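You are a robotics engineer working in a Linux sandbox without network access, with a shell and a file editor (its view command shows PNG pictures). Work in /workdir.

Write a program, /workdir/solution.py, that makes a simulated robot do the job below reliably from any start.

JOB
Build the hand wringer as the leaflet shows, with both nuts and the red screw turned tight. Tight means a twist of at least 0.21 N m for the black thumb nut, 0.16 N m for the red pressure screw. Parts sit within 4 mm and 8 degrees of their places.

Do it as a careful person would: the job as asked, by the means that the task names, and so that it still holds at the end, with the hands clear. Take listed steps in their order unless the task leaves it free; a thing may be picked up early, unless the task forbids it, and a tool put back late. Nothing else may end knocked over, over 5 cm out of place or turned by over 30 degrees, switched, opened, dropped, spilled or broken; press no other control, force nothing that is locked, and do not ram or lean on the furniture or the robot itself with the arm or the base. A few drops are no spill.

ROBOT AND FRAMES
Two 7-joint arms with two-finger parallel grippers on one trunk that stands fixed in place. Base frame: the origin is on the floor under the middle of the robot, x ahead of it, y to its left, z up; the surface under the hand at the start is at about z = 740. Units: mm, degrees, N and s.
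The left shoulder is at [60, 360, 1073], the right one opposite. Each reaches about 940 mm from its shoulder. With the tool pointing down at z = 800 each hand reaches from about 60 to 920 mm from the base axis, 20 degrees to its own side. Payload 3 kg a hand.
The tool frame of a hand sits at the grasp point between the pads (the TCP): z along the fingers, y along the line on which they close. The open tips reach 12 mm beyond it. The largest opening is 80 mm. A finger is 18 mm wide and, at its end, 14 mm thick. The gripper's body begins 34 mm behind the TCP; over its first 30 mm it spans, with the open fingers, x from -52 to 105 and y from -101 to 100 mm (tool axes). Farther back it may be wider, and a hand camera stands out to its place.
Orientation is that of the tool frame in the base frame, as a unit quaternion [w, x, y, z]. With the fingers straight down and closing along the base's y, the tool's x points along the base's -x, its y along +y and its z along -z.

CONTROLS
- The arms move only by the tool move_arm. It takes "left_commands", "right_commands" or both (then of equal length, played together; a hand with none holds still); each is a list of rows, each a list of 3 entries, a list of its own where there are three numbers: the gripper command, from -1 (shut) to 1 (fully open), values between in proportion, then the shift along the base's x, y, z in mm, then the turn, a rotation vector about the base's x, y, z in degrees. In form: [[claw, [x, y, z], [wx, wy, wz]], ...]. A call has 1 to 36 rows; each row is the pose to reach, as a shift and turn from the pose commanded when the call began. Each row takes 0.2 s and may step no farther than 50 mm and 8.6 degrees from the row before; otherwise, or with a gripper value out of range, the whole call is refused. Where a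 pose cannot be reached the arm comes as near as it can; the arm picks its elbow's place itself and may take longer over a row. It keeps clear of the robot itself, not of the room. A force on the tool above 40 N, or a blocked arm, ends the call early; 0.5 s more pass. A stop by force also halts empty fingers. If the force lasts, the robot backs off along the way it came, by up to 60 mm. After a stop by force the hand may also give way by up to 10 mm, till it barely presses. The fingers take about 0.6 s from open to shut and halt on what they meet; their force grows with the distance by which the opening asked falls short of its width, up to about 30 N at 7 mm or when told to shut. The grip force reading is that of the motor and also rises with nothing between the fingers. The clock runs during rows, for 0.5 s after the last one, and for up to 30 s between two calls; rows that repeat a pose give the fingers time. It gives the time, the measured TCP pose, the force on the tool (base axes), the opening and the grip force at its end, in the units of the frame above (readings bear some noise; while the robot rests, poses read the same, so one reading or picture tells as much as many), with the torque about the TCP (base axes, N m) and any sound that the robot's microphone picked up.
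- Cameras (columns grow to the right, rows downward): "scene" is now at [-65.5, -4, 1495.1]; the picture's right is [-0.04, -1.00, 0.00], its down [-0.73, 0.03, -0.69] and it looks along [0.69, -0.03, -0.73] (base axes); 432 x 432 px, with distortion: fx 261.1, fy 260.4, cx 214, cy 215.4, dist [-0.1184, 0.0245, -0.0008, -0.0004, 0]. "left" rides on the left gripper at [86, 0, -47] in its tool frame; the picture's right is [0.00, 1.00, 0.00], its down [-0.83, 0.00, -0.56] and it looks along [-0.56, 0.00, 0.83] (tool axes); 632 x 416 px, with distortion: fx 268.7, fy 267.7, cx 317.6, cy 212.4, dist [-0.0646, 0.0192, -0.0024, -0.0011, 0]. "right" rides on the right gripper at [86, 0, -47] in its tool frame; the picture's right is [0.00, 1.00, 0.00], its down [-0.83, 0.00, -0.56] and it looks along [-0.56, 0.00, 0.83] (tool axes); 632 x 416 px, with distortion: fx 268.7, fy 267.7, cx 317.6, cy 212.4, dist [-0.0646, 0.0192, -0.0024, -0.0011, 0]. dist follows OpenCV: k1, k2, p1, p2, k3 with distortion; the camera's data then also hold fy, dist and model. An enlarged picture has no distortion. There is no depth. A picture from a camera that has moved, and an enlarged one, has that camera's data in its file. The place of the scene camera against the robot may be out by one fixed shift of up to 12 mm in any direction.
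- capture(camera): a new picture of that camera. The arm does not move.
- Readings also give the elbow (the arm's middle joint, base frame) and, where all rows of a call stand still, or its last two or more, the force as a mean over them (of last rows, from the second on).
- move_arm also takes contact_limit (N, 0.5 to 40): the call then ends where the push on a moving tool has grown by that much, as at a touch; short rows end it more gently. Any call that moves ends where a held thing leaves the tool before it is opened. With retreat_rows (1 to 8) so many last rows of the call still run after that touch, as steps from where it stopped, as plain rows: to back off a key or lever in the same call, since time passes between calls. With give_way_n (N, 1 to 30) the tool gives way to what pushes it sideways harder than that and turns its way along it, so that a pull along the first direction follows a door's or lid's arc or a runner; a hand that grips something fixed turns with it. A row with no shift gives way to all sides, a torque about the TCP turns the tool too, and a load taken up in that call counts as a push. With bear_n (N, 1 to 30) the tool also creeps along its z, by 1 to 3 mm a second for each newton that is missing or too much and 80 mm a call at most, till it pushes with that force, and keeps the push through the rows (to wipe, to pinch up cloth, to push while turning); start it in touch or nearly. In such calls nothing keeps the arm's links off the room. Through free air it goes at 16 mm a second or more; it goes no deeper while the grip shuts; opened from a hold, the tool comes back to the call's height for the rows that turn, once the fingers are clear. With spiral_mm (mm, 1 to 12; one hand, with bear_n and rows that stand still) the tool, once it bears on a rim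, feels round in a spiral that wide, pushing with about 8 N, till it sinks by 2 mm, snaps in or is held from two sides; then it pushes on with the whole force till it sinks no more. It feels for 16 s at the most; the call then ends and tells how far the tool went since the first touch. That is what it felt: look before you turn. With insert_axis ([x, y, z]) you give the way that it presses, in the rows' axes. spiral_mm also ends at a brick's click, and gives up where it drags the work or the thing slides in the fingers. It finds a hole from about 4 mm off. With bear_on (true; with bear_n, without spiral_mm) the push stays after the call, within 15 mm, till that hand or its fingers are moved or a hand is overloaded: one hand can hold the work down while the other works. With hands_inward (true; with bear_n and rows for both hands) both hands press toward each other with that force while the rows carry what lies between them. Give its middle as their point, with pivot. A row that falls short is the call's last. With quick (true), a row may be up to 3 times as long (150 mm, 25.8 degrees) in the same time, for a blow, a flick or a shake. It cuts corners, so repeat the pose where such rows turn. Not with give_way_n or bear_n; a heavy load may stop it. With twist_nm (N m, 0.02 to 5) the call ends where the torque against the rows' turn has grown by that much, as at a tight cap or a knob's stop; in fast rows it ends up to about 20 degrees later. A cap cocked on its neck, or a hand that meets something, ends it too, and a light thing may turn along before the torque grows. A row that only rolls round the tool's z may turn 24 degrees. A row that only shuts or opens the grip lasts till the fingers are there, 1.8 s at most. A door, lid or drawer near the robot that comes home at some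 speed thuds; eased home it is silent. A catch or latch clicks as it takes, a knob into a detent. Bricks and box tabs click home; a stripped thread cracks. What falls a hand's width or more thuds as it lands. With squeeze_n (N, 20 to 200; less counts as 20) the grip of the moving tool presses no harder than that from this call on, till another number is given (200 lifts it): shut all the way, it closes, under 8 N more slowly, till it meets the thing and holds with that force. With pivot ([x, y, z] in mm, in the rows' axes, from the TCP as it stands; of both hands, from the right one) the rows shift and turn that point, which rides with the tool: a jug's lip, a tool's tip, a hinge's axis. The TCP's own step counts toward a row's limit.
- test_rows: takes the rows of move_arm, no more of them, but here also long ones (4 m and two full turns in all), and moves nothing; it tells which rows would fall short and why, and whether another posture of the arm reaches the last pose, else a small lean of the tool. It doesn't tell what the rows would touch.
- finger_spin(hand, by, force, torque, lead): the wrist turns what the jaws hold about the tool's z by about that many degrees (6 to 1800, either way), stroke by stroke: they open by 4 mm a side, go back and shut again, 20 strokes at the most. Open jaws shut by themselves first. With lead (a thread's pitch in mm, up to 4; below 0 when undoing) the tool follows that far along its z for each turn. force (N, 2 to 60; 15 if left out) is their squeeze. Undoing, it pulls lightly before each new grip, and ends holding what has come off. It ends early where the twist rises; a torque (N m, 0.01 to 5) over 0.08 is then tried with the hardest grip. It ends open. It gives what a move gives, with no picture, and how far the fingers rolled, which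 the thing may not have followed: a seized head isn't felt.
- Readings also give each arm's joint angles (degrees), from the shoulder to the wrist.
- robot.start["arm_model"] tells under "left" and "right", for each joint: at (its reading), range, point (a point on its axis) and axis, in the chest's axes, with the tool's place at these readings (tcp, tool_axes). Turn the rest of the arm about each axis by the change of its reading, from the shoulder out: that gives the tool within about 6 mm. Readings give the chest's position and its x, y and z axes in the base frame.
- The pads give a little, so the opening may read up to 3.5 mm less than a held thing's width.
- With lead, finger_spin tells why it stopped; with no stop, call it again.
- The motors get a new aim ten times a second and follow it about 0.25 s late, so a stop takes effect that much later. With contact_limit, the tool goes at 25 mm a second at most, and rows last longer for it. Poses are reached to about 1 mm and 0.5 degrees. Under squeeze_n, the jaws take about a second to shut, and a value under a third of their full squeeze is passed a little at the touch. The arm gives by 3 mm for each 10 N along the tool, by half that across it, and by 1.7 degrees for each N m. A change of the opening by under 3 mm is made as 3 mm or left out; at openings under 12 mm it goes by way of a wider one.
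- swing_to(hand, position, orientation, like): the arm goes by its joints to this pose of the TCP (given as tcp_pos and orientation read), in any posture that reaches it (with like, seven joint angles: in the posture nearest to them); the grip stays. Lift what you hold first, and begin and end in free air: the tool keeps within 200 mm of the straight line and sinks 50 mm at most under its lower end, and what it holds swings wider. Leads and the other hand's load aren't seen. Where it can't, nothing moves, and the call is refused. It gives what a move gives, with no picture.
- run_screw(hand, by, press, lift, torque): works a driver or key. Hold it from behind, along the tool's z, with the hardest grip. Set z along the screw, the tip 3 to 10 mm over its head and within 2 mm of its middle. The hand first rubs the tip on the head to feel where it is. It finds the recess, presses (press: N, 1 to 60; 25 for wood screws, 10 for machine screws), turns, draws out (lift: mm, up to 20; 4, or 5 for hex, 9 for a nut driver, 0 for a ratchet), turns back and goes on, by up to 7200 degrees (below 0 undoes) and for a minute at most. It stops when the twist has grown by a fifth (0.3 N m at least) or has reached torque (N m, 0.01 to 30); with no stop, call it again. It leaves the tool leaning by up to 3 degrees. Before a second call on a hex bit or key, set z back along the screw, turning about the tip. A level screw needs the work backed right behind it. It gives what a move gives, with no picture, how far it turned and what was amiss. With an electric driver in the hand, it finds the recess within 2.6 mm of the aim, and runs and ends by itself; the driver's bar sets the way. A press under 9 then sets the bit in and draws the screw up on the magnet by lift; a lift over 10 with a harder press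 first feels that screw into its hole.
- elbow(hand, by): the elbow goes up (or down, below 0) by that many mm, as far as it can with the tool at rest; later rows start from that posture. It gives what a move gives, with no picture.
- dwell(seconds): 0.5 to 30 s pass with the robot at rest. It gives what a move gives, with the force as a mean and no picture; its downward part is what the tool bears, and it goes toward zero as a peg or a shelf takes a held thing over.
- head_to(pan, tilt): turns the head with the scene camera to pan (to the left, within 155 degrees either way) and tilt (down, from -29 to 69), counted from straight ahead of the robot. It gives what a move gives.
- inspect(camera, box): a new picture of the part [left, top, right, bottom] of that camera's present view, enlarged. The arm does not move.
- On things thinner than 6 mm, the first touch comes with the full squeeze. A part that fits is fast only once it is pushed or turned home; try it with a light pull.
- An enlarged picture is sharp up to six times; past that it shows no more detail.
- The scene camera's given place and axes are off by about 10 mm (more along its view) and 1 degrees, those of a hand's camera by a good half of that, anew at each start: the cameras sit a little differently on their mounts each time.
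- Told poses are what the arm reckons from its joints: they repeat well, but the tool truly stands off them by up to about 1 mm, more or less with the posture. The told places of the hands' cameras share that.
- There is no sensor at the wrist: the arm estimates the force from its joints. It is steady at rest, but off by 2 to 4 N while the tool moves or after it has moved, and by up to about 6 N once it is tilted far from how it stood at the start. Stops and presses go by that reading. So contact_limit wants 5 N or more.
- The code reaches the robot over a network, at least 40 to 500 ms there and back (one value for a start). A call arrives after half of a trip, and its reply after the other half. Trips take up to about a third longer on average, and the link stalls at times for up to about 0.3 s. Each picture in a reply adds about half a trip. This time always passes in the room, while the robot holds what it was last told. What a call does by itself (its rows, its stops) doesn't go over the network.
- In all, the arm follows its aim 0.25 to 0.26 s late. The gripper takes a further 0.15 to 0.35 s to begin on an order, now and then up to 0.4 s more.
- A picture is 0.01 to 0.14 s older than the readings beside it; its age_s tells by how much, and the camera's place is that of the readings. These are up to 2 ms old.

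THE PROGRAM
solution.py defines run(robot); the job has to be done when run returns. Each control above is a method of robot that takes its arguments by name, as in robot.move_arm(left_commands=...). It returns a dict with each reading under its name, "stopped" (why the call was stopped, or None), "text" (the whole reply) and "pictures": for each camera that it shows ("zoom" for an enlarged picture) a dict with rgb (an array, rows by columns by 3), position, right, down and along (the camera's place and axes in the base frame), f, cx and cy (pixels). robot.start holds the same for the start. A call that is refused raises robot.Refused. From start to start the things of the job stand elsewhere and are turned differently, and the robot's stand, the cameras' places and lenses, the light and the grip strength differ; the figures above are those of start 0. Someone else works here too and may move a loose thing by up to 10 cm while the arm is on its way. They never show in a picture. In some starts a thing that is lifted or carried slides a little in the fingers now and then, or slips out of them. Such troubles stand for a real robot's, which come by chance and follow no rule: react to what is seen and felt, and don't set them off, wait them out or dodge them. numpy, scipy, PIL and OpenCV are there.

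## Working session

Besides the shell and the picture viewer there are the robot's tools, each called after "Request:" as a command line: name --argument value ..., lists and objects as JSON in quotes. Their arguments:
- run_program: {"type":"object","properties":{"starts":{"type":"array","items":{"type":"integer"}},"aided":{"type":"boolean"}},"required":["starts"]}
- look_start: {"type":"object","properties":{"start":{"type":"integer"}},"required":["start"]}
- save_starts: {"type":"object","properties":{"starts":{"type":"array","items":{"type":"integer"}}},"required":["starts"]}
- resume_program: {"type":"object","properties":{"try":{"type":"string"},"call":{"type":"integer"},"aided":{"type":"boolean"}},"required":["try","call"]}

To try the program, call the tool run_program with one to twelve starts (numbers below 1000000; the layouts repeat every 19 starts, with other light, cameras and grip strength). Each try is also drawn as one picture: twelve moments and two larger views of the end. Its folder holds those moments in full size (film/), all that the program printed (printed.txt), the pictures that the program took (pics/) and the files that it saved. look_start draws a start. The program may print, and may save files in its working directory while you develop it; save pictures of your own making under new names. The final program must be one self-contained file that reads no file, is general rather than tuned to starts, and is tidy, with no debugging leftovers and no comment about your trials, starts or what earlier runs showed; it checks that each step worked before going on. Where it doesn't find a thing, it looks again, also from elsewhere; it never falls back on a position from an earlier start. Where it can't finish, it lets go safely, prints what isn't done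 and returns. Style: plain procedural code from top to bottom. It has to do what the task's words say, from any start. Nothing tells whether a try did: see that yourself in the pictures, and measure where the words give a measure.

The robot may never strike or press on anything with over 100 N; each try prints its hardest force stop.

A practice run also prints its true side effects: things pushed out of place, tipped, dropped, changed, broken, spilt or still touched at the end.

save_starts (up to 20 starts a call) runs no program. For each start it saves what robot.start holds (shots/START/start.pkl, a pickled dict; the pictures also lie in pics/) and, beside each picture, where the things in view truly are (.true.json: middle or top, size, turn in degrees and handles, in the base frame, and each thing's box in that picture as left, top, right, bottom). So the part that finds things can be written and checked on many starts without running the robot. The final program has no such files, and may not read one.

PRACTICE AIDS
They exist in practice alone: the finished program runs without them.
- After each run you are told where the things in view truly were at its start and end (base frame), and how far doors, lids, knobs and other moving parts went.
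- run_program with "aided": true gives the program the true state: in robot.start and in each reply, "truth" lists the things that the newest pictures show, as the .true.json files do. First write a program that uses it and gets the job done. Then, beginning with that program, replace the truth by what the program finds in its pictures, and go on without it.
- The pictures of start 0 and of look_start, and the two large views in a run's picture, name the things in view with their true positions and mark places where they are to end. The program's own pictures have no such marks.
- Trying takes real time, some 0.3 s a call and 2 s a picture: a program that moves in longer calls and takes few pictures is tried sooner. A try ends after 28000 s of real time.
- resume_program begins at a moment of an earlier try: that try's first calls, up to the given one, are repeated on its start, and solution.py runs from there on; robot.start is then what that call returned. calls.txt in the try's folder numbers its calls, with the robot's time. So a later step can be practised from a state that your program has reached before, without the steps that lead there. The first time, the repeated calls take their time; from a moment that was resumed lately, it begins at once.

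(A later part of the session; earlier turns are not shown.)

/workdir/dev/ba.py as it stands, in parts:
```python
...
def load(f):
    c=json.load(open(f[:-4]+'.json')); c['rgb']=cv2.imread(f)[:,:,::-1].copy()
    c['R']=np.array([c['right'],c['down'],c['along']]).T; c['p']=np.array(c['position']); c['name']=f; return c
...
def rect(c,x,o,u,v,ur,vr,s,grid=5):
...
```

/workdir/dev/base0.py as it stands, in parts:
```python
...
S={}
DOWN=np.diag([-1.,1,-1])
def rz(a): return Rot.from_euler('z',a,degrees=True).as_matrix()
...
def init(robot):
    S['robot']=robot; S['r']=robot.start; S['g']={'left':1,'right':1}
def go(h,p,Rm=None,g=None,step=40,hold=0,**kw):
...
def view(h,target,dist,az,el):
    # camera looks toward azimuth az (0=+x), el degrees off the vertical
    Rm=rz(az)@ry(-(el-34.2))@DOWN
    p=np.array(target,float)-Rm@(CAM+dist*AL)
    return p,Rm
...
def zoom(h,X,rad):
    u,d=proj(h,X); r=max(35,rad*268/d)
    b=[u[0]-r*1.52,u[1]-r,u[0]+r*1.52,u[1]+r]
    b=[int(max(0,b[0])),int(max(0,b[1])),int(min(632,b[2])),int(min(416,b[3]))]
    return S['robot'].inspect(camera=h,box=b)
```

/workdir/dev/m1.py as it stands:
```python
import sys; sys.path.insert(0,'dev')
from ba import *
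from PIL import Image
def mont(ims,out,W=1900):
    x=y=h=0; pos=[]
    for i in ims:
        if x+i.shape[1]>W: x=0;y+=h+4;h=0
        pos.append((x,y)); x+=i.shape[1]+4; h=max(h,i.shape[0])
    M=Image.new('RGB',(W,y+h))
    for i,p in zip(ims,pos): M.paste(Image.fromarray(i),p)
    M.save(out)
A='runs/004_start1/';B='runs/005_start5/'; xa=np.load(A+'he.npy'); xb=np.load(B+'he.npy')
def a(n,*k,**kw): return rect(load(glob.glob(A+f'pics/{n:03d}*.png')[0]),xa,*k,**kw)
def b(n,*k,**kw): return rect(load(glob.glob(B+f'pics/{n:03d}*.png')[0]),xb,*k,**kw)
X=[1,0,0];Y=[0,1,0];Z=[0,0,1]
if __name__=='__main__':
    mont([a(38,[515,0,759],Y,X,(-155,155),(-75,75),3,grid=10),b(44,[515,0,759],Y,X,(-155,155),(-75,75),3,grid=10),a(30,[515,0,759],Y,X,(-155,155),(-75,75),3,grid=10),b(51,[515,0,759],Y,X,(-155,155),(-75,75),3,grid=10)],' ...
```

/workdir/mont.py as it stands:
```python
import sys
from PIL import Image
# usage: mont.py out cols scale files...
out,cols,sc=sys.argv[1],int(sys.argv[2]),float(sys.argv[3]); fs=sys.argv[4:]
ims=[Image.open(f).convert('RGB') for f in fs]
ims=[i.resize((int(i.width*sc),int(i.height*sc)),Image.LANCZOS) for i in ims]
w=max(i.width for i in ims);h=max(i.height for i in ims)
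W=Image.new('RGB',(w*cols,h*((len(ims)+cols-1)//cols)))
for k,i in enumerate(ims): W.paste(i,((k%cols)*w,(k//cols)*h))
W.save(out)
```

View /workdir/pics/m.png

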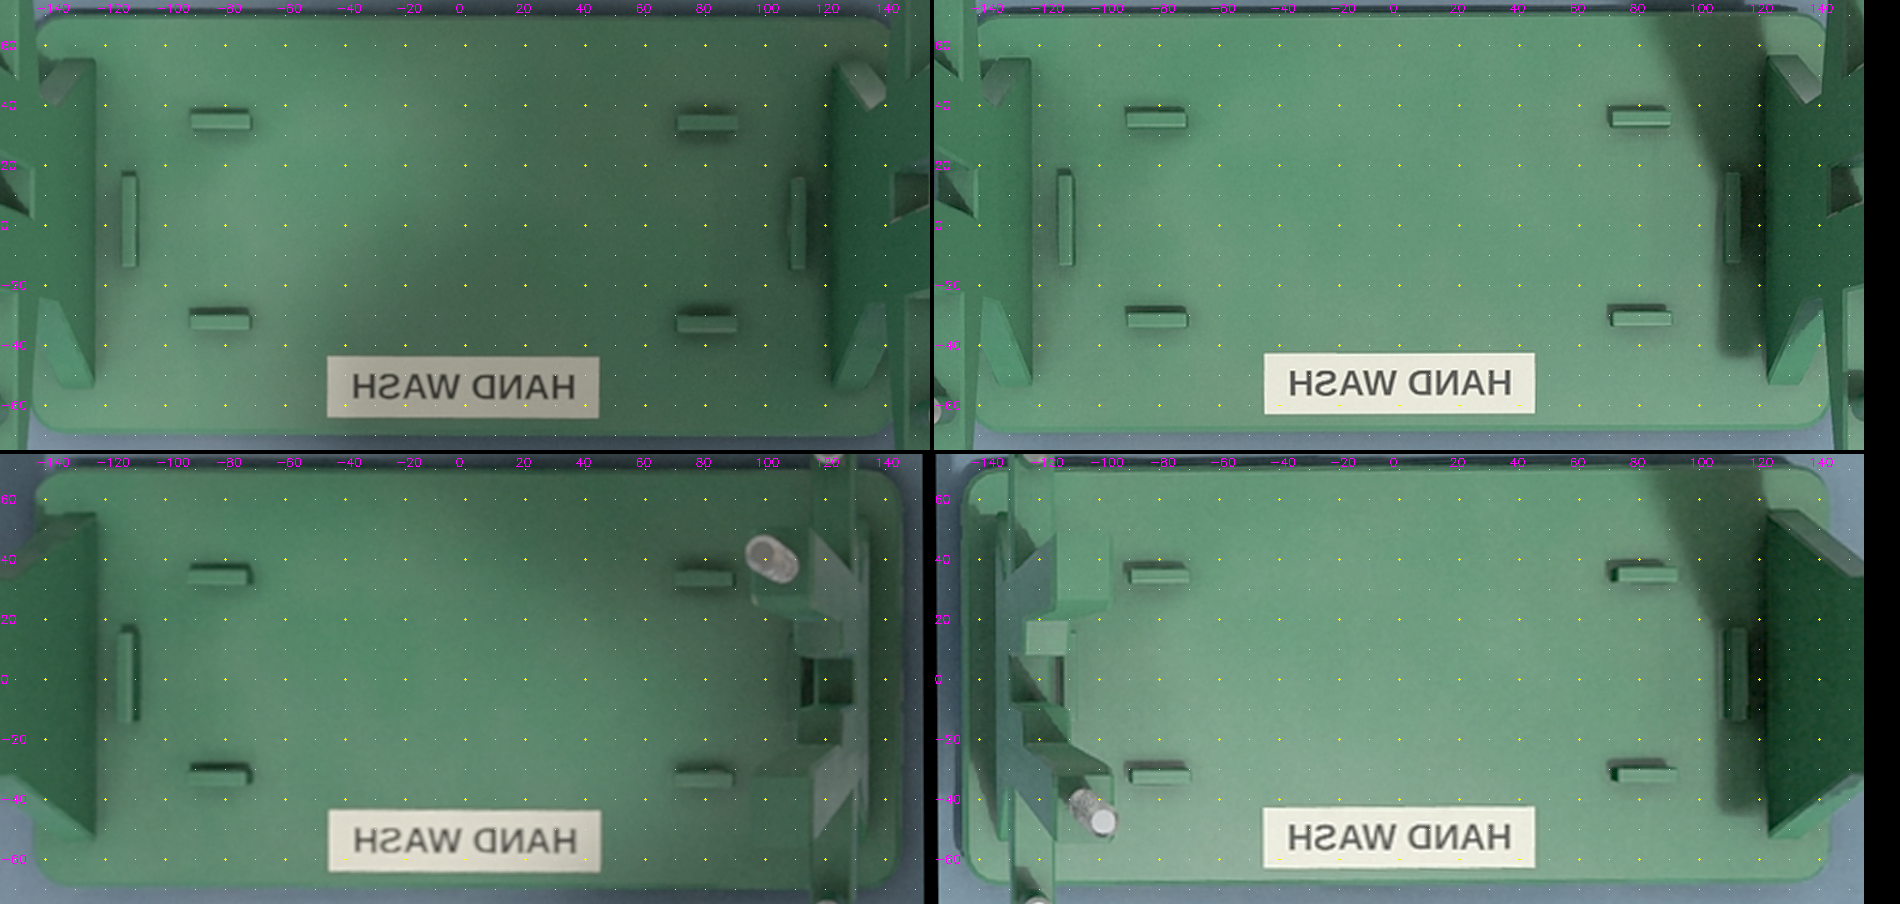

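```bash
cd /workdir; cat > dev/m2.py <<'E'
from m1 import *
mont([a(19,[515,133,0],X,Z,(-90,90),(790,900),5),b(58,[515,-133,0],X,Z,(-90,90),(790,900),5),a(18,[515,133,0],X,Z,(-45,45),(880,985),5),b(57,[515,-133,0],X,Z,(-45,45),(880,985),5),b(59,[515,-133,0],X,Z,(-90,90),(740,845),5),
a(29,[515,0,845],X,Y,(-90,90),(110,145),5),b(50,[515,0,845],X,Y,(-90,90),(-145,-110),5),a(29,[515,0,940],X,Y,(-45,45),(110,145),10),b(50,[515,0,940],X,Y,(-45,45),(-145,-110),10)],'pics/m.png')
E
python3 dev/m2.py
```

```text
(no output)
```

View /workdir/pics/m.png

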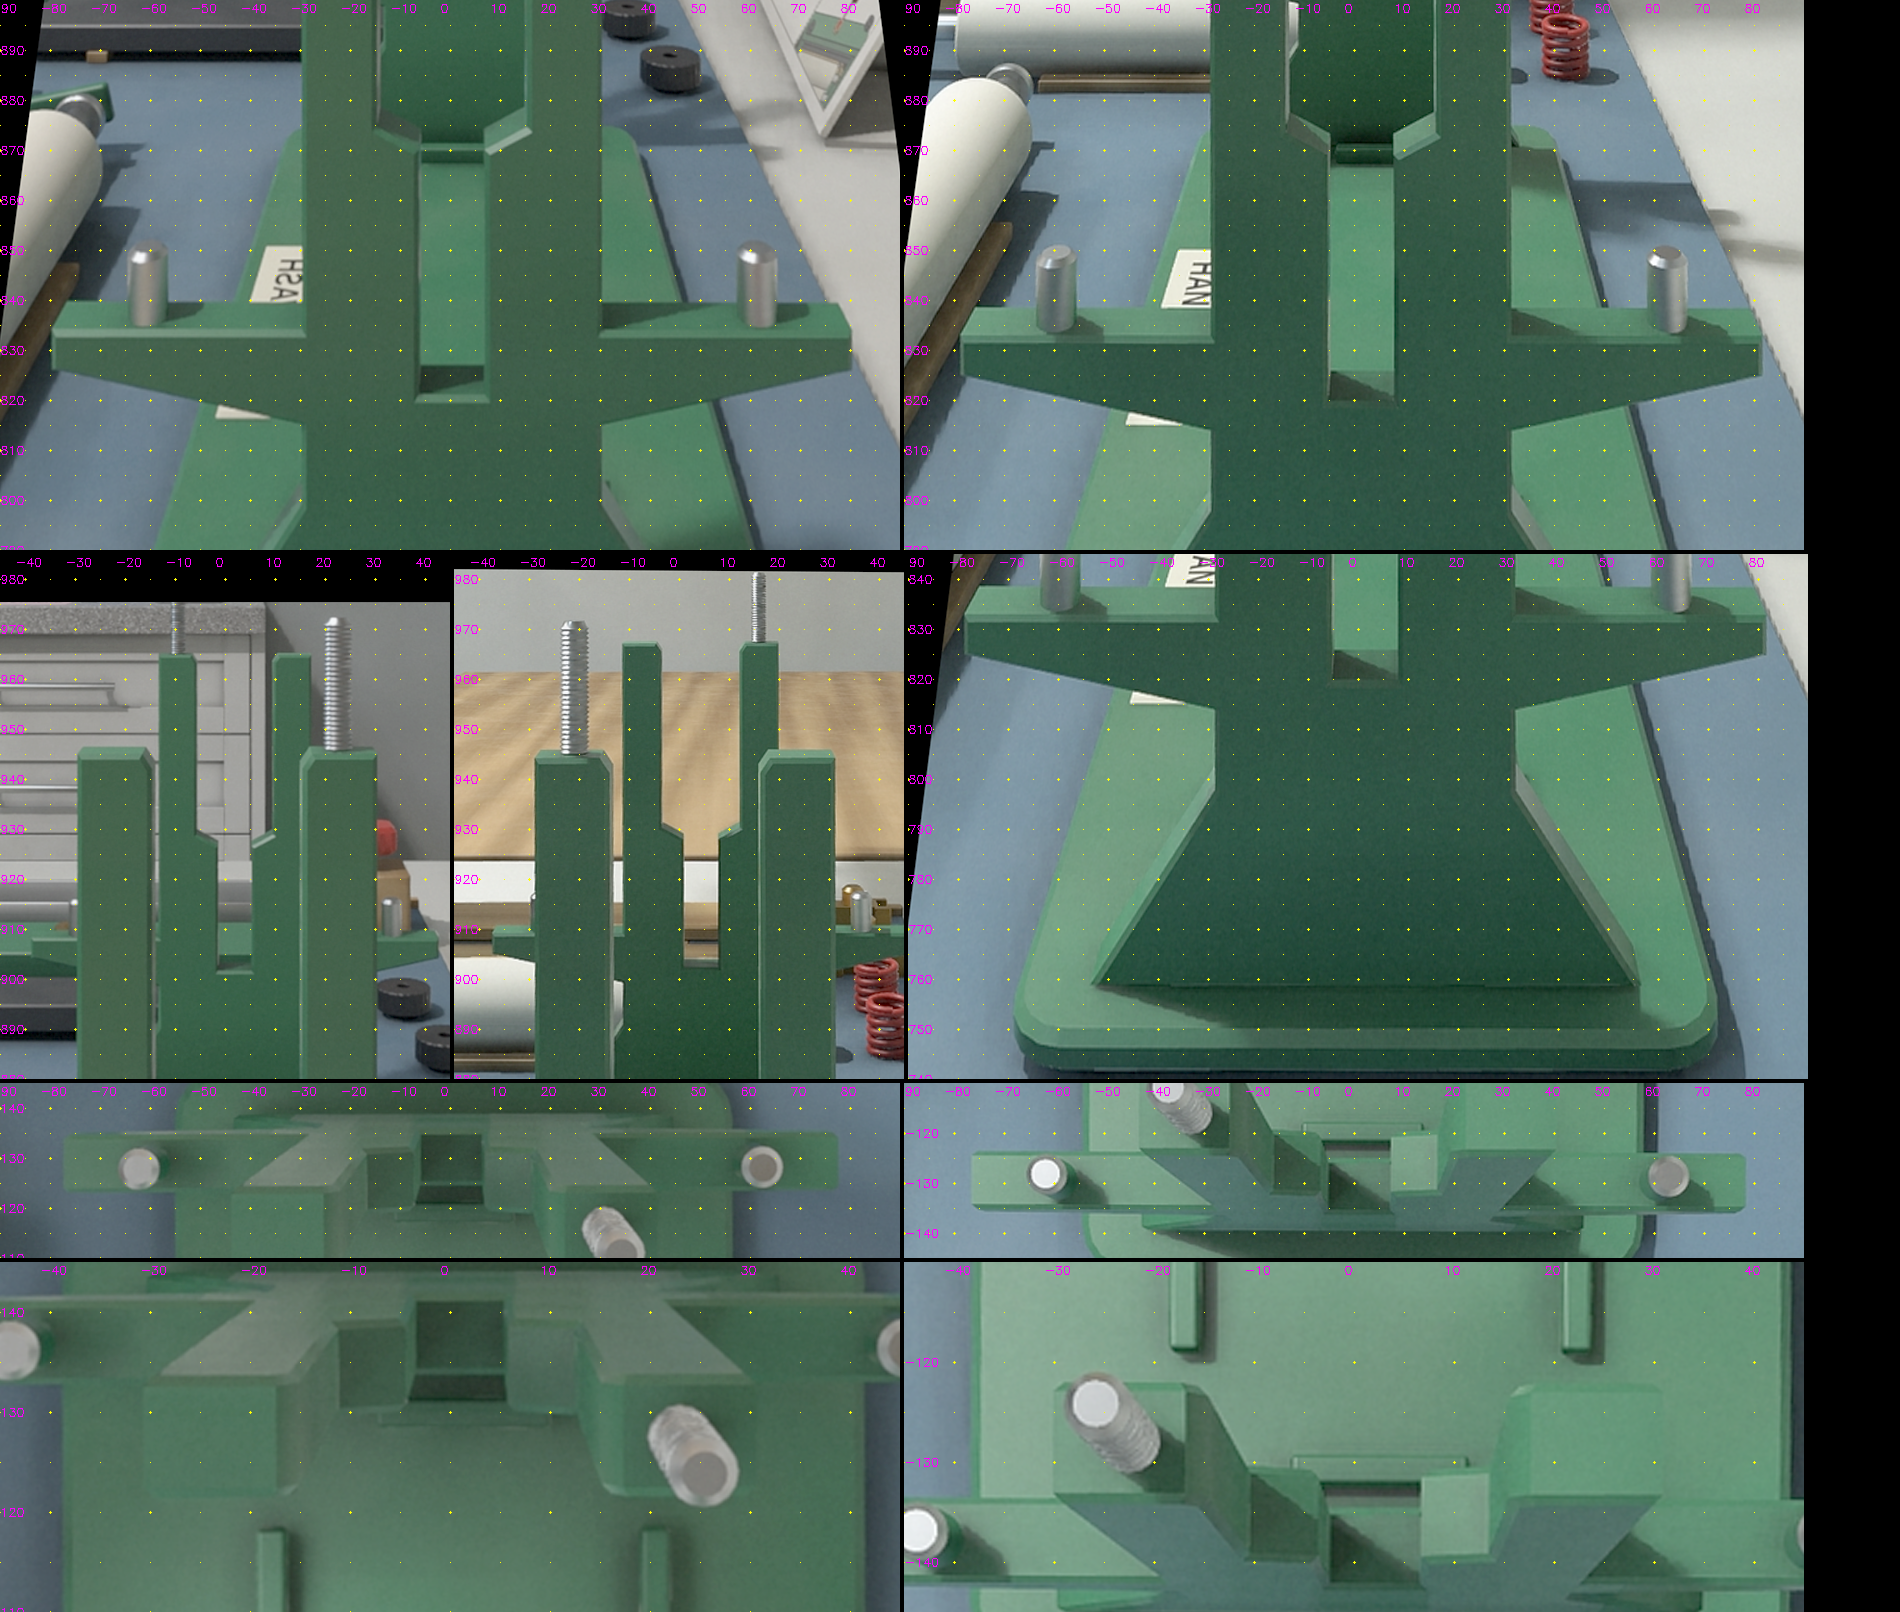

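```bash
cd /workdir; cat > dev/m2.py <<'E'
from m1 import *
mont([a(44,[600,340,769],X,Y,(-26,26),(-16,16),10),a(62,[600,351,0],X,Z,(-26,26),(745,790),8),a(45,[600,280,773],X,Y,(-16,16),(-16,16),10),a(46,[420,315,764],X,Y,(105,145),(-30,30),7),
a(47,[425,226,770],X,Y,(90,150),(-25,25),7),b(35,[360,0,770],Y,X,(-215,-90),(-70,25),5),b(9,[425,-342,777],X,Y,(-16,16),(-16,16),10),b(10,[425,-342,771],X,Y,(110,150),(-35,35),7),b(11,[425,-260,768],X,Y,(105,145),(-25,25),7),
b(12,[425,-435,773],X,Y,(75,115),(-35,35),7),b(10,[600,-340,764],X,Y,(-18,18),(-18,18),9),b(27,[582,-486,775],X,Y,(-40,45),(-30,30),7),b(28,[595,-430,789],X,Y,(-30,30),(-30,30),6),b(19,[425,-354,0],X,Z,(-16,16),(760,790),10),
b(8,[425,-342,771],X,Y,(-150,150),(-130,110),3,grid=10),a(70,[420,315,764],X,Y,(-160,160),(-120,150),2.7,grid=10)],'pics/m.png')
E
python3 dev/m2.py
```

```text
(no output)
```

View /workdir/pics/m.png

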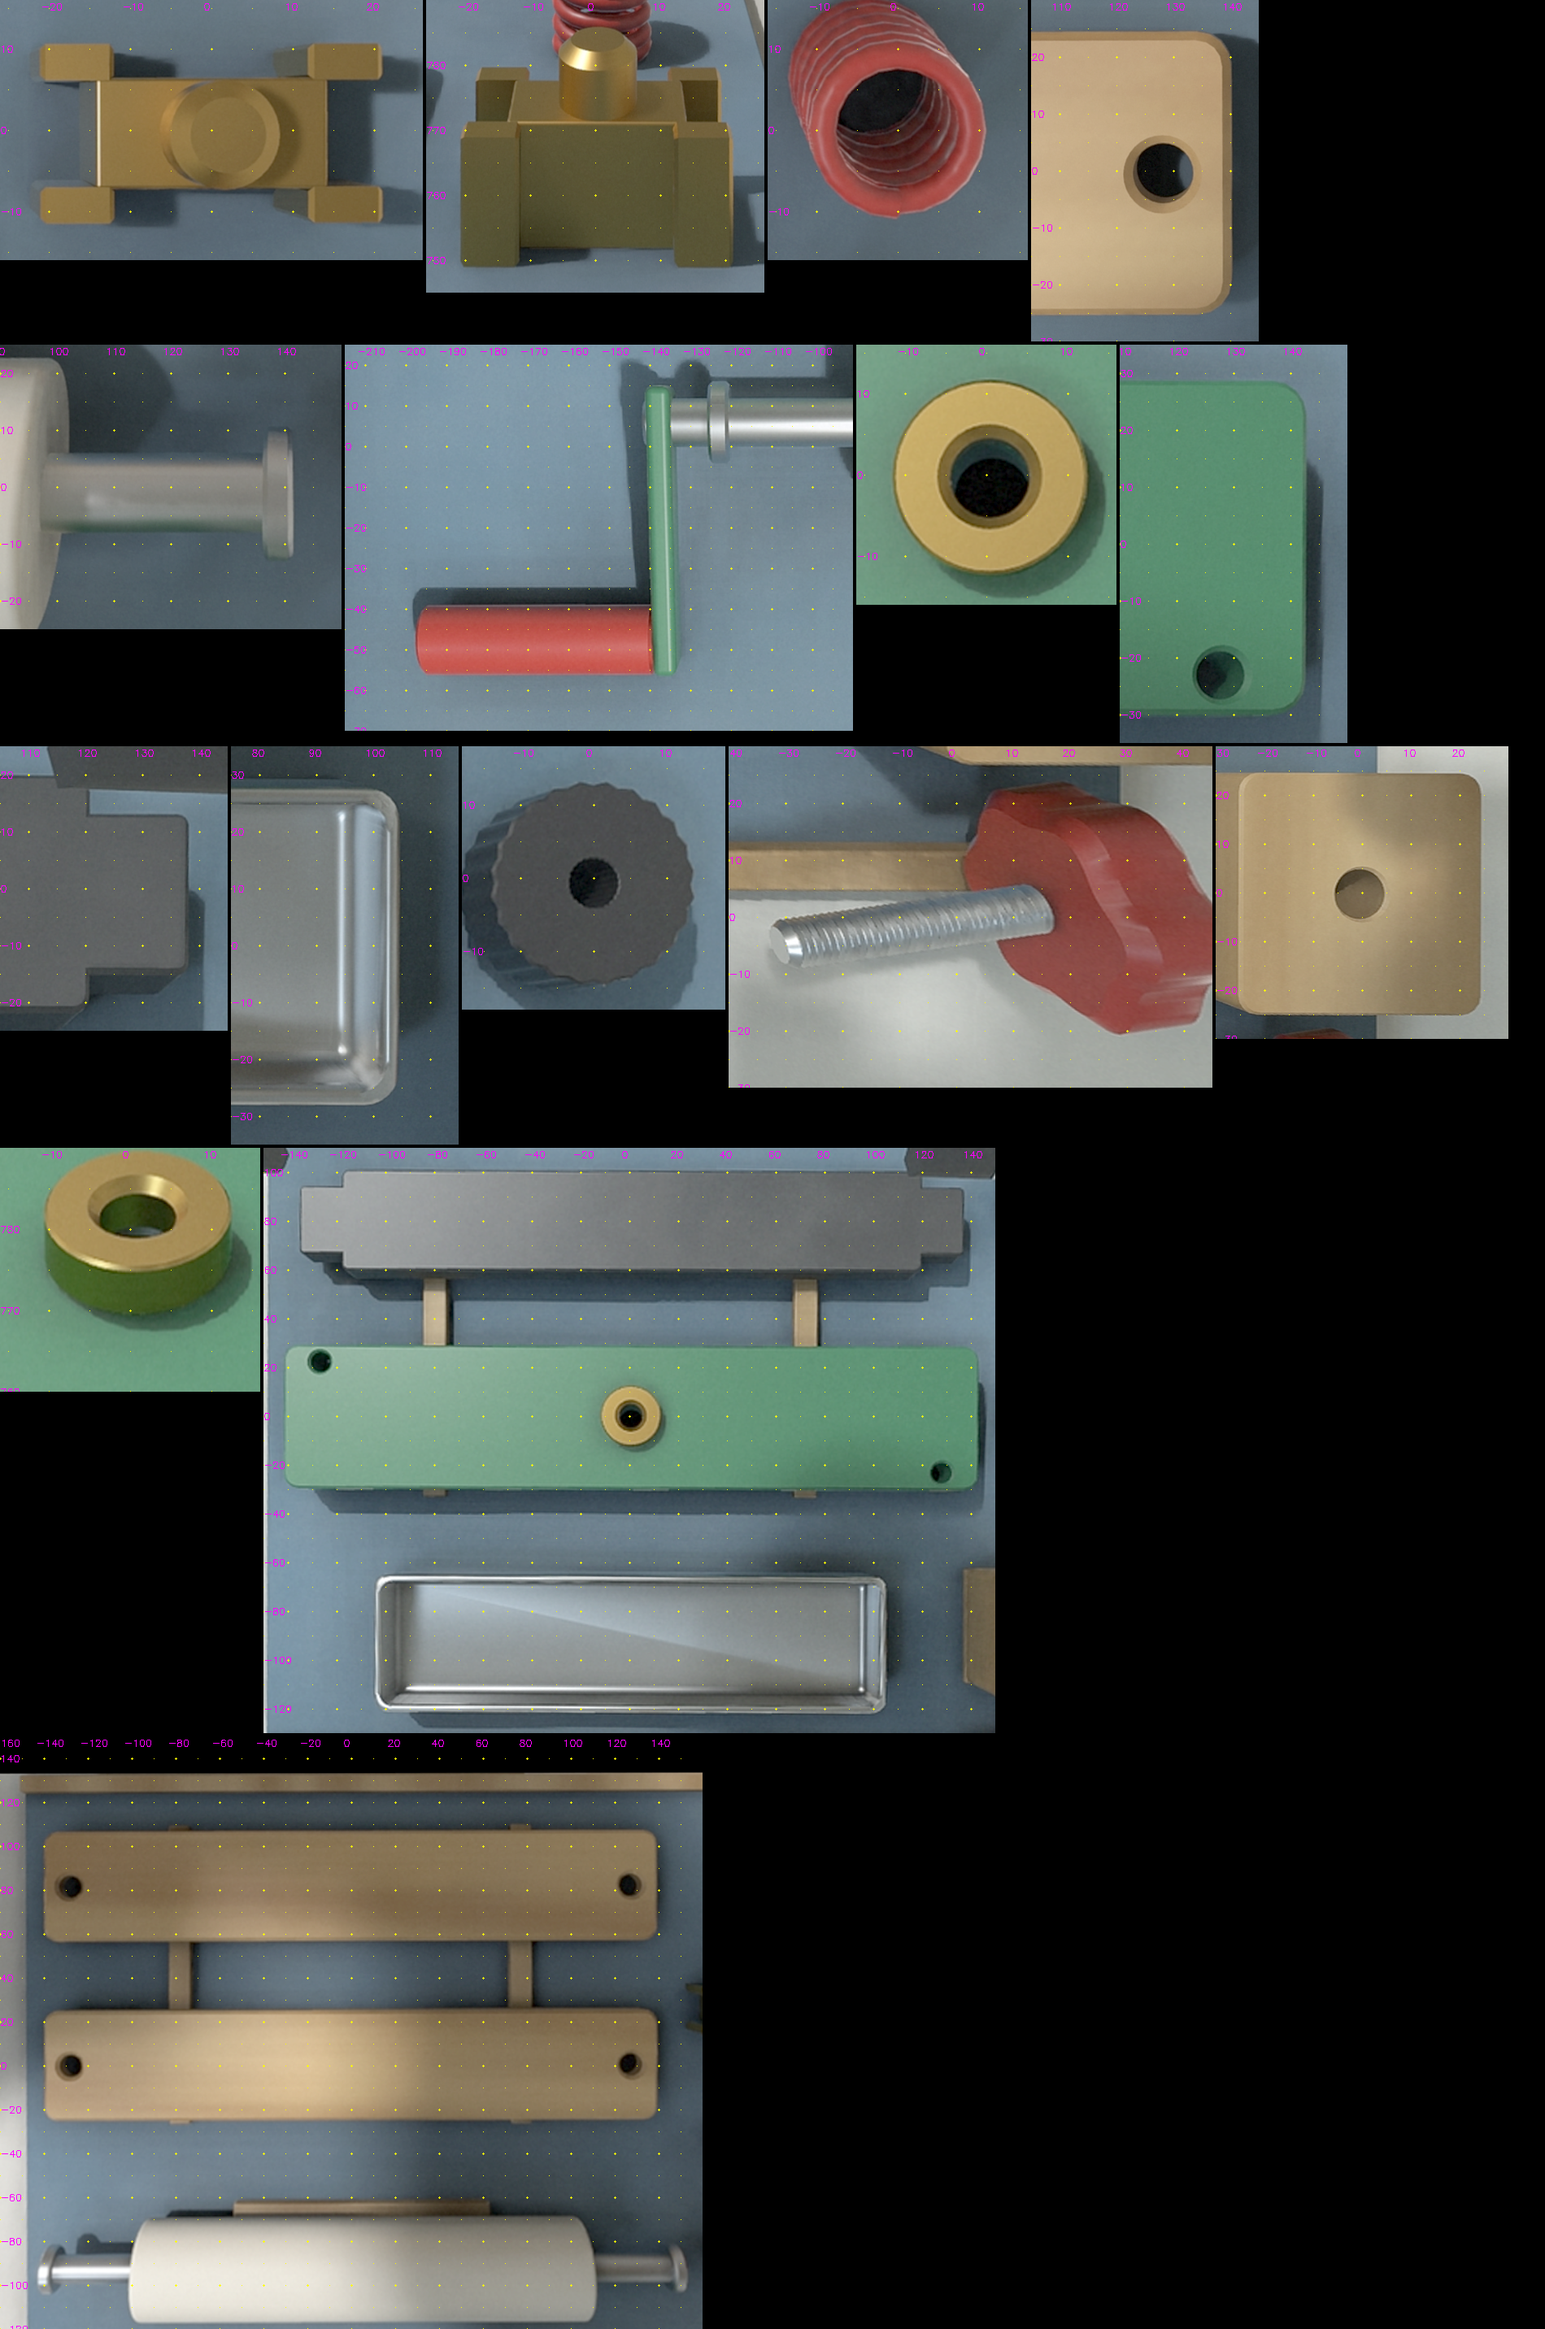

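```bash
cd /workdir
cat > dev/e4.py <<'E'
def run(robot):
    init(robot); S['v']=1
    go('left',[450,330,1100],rz(0)@DOWN)
    h='right'
    go(h,*view(h,[450,330,1150],400,90,88))
    robot.capture(camera=h); zoom(h,[450,330,1160],90);zoom(h,[450,330,1115],40)
    go('left',[450,330,1100],rz(-90)@DOWN)
    zoom(h,[450,330,1160],90);zoom(h,[450,330,1115],45)
    go('left',[450,330,1100],rz(-90)@DOWN,g=-0.5,hold=3)
    print(S['r']['left_opening'])
    zoom(h,[450,330,1115],40)
    robot.capture(camera='left')
    for d in ([0,0,0],[0,0,0],[30,0,0],[0,0,0],[0,0,0],[.3,0,0],[.3,0,0],[.3,0,0],[-.3,0,0],[-.3,0,0],[-.3,0,0],[0,.3,0],[0,.3,0],[0,-.6,0],[0,0,-20],[0,0,0],[0,0,20],[-30,0,0],[0,0,0]):
        r=robot.move_arm(left_commands=[[-0.5,d,[0,0,0]]]); print(d,r['left_tcp_pos'],r['left_orientation'],r['left_contact_force'],r['time_s'])
    print(robot.test_rows(left_commands=[[1,[600,0,0],[0,0,0]]]))
    print(robot.test_rows(left_commands=[[1,[60,0,0],[0,0,0]]]))
E
cat dev/base0.py dev/e4.py > solution.py
```

```text
(no output)
```

Request:
run_program --starts '[5]' --aided true

```text
start 5: the program ran to its end; ended at 29 s after 32 calls; force stops 0; side effects: none; picture: runs/006_start5/film.png
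truly, at the start (base frame, mm): drip gutter middle [425.0, -435.0, 761.0], turned 0.0 degrees; crank roller middle [344.0, -22.0, 765.0], turned -90.0 degrees; plain roller middle [425.0, 226.0, 770.0], turned 0.0 degrees; bearing block middle [600.0, 400.0, 764.0], turned -90.0 degrees; red spring middle [600.0, 280.0, 761.0], turned -90.0 degrees; apron board middle [420.0, 315.0, 759.0], turned 0.0 degrees; bearing block middle [600.0, 340.0, 764.0], turned -90.0 degrees; red spring middle [600.0, 225.0, 761.0], turned -90.0 degrees; apron board middle [420.0, 397.0, 759.0], turned 0.0 degrees; black pressure beam middle [425.0, -260.0, 761.0], turned 0.0 degrees; green top bar middle [425.0, -342.0, 766.0], turned 0.0 degrees; black thumb nut middle [598.0, -246.0, 756.0], turned 92.0 degrees; black thumb nut middle [600.0, -340.0, 756.0], turned -90.0 degrees; red pressure screw middle [582.0, -486.0, 775.0], turned -175.0 degrees; screw holder middle [595.0, -430.0, 769.0], turned -90.0 degrees; wringer leaflet middle [808.0, -367.0, 873.0], turned -94.0 degrees
truly, at the end (base frame, mm): drip gutter middle [425.0, -435.0, 761.0], turned 0.0 degrees; crank roller middle [344.0, -22.0, 765.0], turned -90.0 degrees; plain roller middle [425.0, 226.0, 770.0], turned 0.0 degrees; bearing block middle [600.0, 400.0, 764.0], turned -90.0 degrees; red spring middle [600.0, 280.0, 761.0], turned -90.0 degrees; apron board middle [420.0, 315.0, 759.0], turned 0.0 degrees; bearing block middle [600.0, 340.0, 764.0], turned -90.0 degrees; red spring middle [600.0, 225.0, 761.0], turned -90.0 degrees; apron board middle [420.0, 397.0, 759.0], turned 0.0 degrees; black pressure beam middle [425.0, -260.0, 761.0], turned 0.0 degrees; green top bar middle [425.0, -342.0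, 766.0], turned 0.0 degrees; black thumb nut middle [598.0, -246.0, 756.0], turned 92.0 degrees; black thumb nut middle [600.0, -340.0, 756.0], turned -90.0 degrees; red pressure screw middle [582.0, -486.0, 775.0], turned -175.0 degrees; wringer frame middle [515.0, 0.0, 860.0], turned -90.0 degrees
ize': [40.0, 40.0, 63.0], 'yaw': -175.0, 'tilt': 90, 'foot_top_z': [755.0, 795.0]}, {'name': 'wringer frame', 'centre': [515.0, 0.0, 860.0], 'size': [290.0, 160.0, 223.0], 'yaw': -90.0, 'tilt': 0, 'foot_top_z': [749.0, 972.0]}], 'pictures': {}}
{'stopped': None, 'text': 'every row is in reach', 'every row is in reach': '', 'truth': [{'name': 'drip gutter', 'centre': [425.0, -435.0, 761.0], 'size': [210.0, 56.0, 24.0], 'yaw': 0.0, 'tilt': 0, 'foot_top_z': [749.0, 773.0]}, {'name': 'crank roller', 'centre': [344.0, -22.0, 765.0], 'size': [356.0, 42.0, 85.0], 'yaw': -90.0, 'tilt': 78, 'foot_top_z': [736.0, 795.0]}, {'name': 'plain roller', 'centre': [425.0, 226.0, 770.0], 'size': [282.0, 42.0, 42.0], 'yaw': 0.0, 'tilt': 2, 'foot_top_z': [748.0, 792.0]}, {'name': 'bearing block', 'centre': [600.0, 400.0, 764.0], 'size': [22.0, 42.0, 30.0], 'yaw': -90.0, 'tilt': 0, 'foot_top_z': [749.0, 779.0]}, {'name': 'red spring', 'centre': [600.0, 280.0, 761.0], 'size': [22.0, 21.0, 24.0], 'yaw': -90.0, 'tilt': 0, 'foot_top_z': [749.0, 773.0]}, {'name': 'apron board', 'centre': [420.0, 315.0, 759.0], 'size': [280.0, 50.0, 9.0], 'yaw': 0.0, 'tilt': 0, 'foot_top_z': [755.0, 764.0]}, {'name': 'bearing block', 'centre': [600.0, 340.0, 764.0], 'size': [22.0, 42.0, 30.0], 'yaw': -90.0, 'tilt': 0, 'foot_top_z': [749.0, 779.0]}, {'name': 'red spring', 'centre': [600.0, 225.0, 761.0], 'size': [22.0, 21.0, 24.0], 'yaw': -90.0, 'tilt': 0, 'foot_top_z': [749.0, 773.0]}, {'name': 'apron board', 'centre':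 [420.0, 397.0, 759.0], 'size': [280.0, 50.0, 9.0], 'yaw': 0.0, 'tilt': 0, 'foot_top_z': [755.0, 764.0]}, {'name': 'black pressure beam', 'centre': [425.0, -260.0, 761.0], 'size': [276.0, 42.0, 13.0], 'yaw': 0.0, 'tilt': 0, 'foot_top_z': [755.0, 768.0]}, {'name': 'green top bar', 'centre': [425.0, -342.0, 766.0], 'size': [286.0, 59.0, 22.0], 'yaw': 0.0, 'tilt': 0, 'foot_top_z': [755.0, 777.0]}, {'name': 'black thumb nut', 'centre': [598.0, -246.0, 756.0], 'size': [28.0, 28.0, 15.0], 'yaw': 92.0, 'tilt': 0, 'foot_top_z': [749.0, 764.0]}, {'name': 'black thumb nut', 'centre': [600.0, -340.0, 756.0], 'size': [28.0, 28.0, 15.0], 'yaw': -90.0, 'tilt': 0, 'foot_top_z': [749.0, 764.0]}, {'name': 'red pressure screw', 'centre': [582.0, -486.0, 775.0], 'size': [40.0, 40.0, 63.0], 'yaw': -175.0, 'tilt': 90, 'foot_top_z': [755.0, 795.0]}, {'name': 'wringer frame', 'centre': [515.0, 0.0, 860.0], 'size': [290.0, 160.0, 223.0], 'yaw': -90.0, 'tilt': 0, 'foot_top_z': [749.0, 972.0]}], 'pictures': {}}
```

```bash
cd /workdir; head -25 runs/006_start5/printed.txt | cut -c1-200; ls runs/006_start5/pics/*.png | xargs -n1 basename | tr '\n' ' '
cat > dev/m2.py <<'E'
from m1 import *
F=sorted(glob.glob('runs/006_start5/pics/*zoom.png'))
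def c(n,*k,**kw): return rect(load(F[n]),xb,*k,**kw)
o=[450,330,1100]
mont([c(0,o,X,Z,(-130,90),(-30,150),4,grid=10),c(2,o,X,Z,(-120,120),(-30,150),4,grid=10),c(1,o,X,Z,(-40,40),(-20,55),7),c(3,o,X,Z,(-75,5),(-20,55),7),c(4,o,X,Z,(-45,45),(-20,55),7)],'pics/m.png')
E
python3 dev/m2.py
```

```text
left to [ 450  330 1100] err [-0.1  0.4 -0.4] [ 0.  -0.1  0. ] None [1.7, 2.2, 0.1] [3.5, -29.0, 0.8, 143.3, 0.4, 65.6, 4.0] 2.0
right to [ 450.    19.  1205.6] err [ 0.1 -0.2 -0.3] [-0.1 -0.2  0.2] None [-1.4, -1.8, 0.3] [41.9, -17.8, -6.0, 130.5, 59.1, 47.5, -89.1] 5.3
left to [ 450  330 1100] err [ 0.2  0.3 -0.1] [ 0.2  0.  -0.2] None [-1.4, 1.6, 0.9] [20.3, -29.9, -14.2, 143.1, -7.8, 66.3, -79.1] 9.1
left to [ 450  330 1100] err [ 0.1  0.6 -0.1] [0.2 0.  0.2] None [-1.1, 0.7, 0.6] [20.2, -29.9, -14.2, 143.1, -7.8, 66.3, -78.9] 11.0
20.3
[0, 0, 0] [450.1, 330.6, 1099.9] [-0.001, 0.706, 0.708, 0.001] [-1.1, 1.1, 0.8] 12.5
[0, 0, 0] [450.1, 330.6, 1099.9] [-0.001, 0.706, 0.708, 0.001] [-1.2, 0.9, 0.7] 13.4
[30, 0, 0] [480.5, 330.8, 1100.3] [-0.001, 0.706, 0.708, 0.0] [0.3, 0.8, 0.2] 14.3
[0, 0, 0] [480.0, 330.3, 1100.0] [-0.001, 0.706, 0.708, 0.001] [0.5, 2.0, -1.0] 15.1
[0, 0, 0] [480.0, 330.3, 1100.0] [-0.001, 0.706, 0.708, 0.001] [0.3, 2.0, -1.1] 16.0
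[0.3, 0, 0] [480.0, 330.3, 1100.0] [-0.001, 0.706, 0.708, 0.001] [0.4, 2.1, -0.8] 16.9
[0.3, 0, 0] [481.0, 330.3, 1100.0] [-0.001, 0.706, 0.708, 0.001] [0.2, 1.1, 0.3] 17.7
[0.3, 0, 0] [481.0, 330.3, 1100.0] [-0.001, 0.706, 0.708, 0.001] [0.2, 1.2, 0.2] 18.6
[-0.3, 0, 0] [481.0, 330.3, 1100.0] [-0.001, 0.706, 0.708, 0.001] [0.0, 1.3, 0.2] 19.5
[-0.3, 0, 0] [479.9, 330.4, 1100.3] [-0.001, 0.706, 0.708, 0.001] [0.6, 0.2, 0.3] 20.3
[-0.3, 0, 0] [480.0, 330.4, 1100.2] [-0.001, 0.706, 0.708, 0.001] [0.3, 0.3, -0.1] 21.2
[0, 0.3, 0] [480.0, 330.4, 1100.2] [-0.001, 0.706, 0.708, 0.001] [0.5, 0.3, 0.0] 22.1
[0, 0.3, 0] [480.0, 331.2, 1100.1] [-0.001, 0.706, 0.708, 0.001] [-0.5, -0.4, 0.1] 22.9
[0, -0.6, 0] [479.9, 330.3, 1099.8] [-0.001, 0.706, 0.708, 0.001] [0.6, -1.0, 0.2] 23.8
[0, 0, -20] [480.0, 330.2, 1080.4] [-0.001, 0.706, 0.708, 0.001] [0.3, 0.9, -0.7] 24.7
[0, 0, 0] [480.1, 330.2, 1080.5] [-0.001, 0.706, 0.708, 0.001] [0.4, 1.0, -0.8] 25.5
[0, 0, 20] [479.8, 330.3, 1100.7] [-0.001, 0.706, 0.708, 0.001] [-0.8, 0.9, -0.8] 26.4
[-30, 0, 0] [449.9, 330.1, 1100.4] [0.0, 0.706, 0.708, 0.001] [0.4, 1.7, 0.4] 27.4
[0, 0, 0] [450.2, 329.9, 1100.2] [-0.001, 0.706, 0.708, 0.001] [0.4, 1.4, -0.3] 28.3
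{'stopped': None, 'text': 'left hand would fall short: row 1 (row 1: the arm is stretched; short by 222.0 mm and 0.0 degrees; no clear posture reaches the last pose from here)', 'left hand would fall 
000_left.png 000_right.png 000_scene.png 004_right.png 005_zoom.png 006_zoom.png 008_zoom.png 009_zoom.png 012_zoom.png 013_left.png 
```

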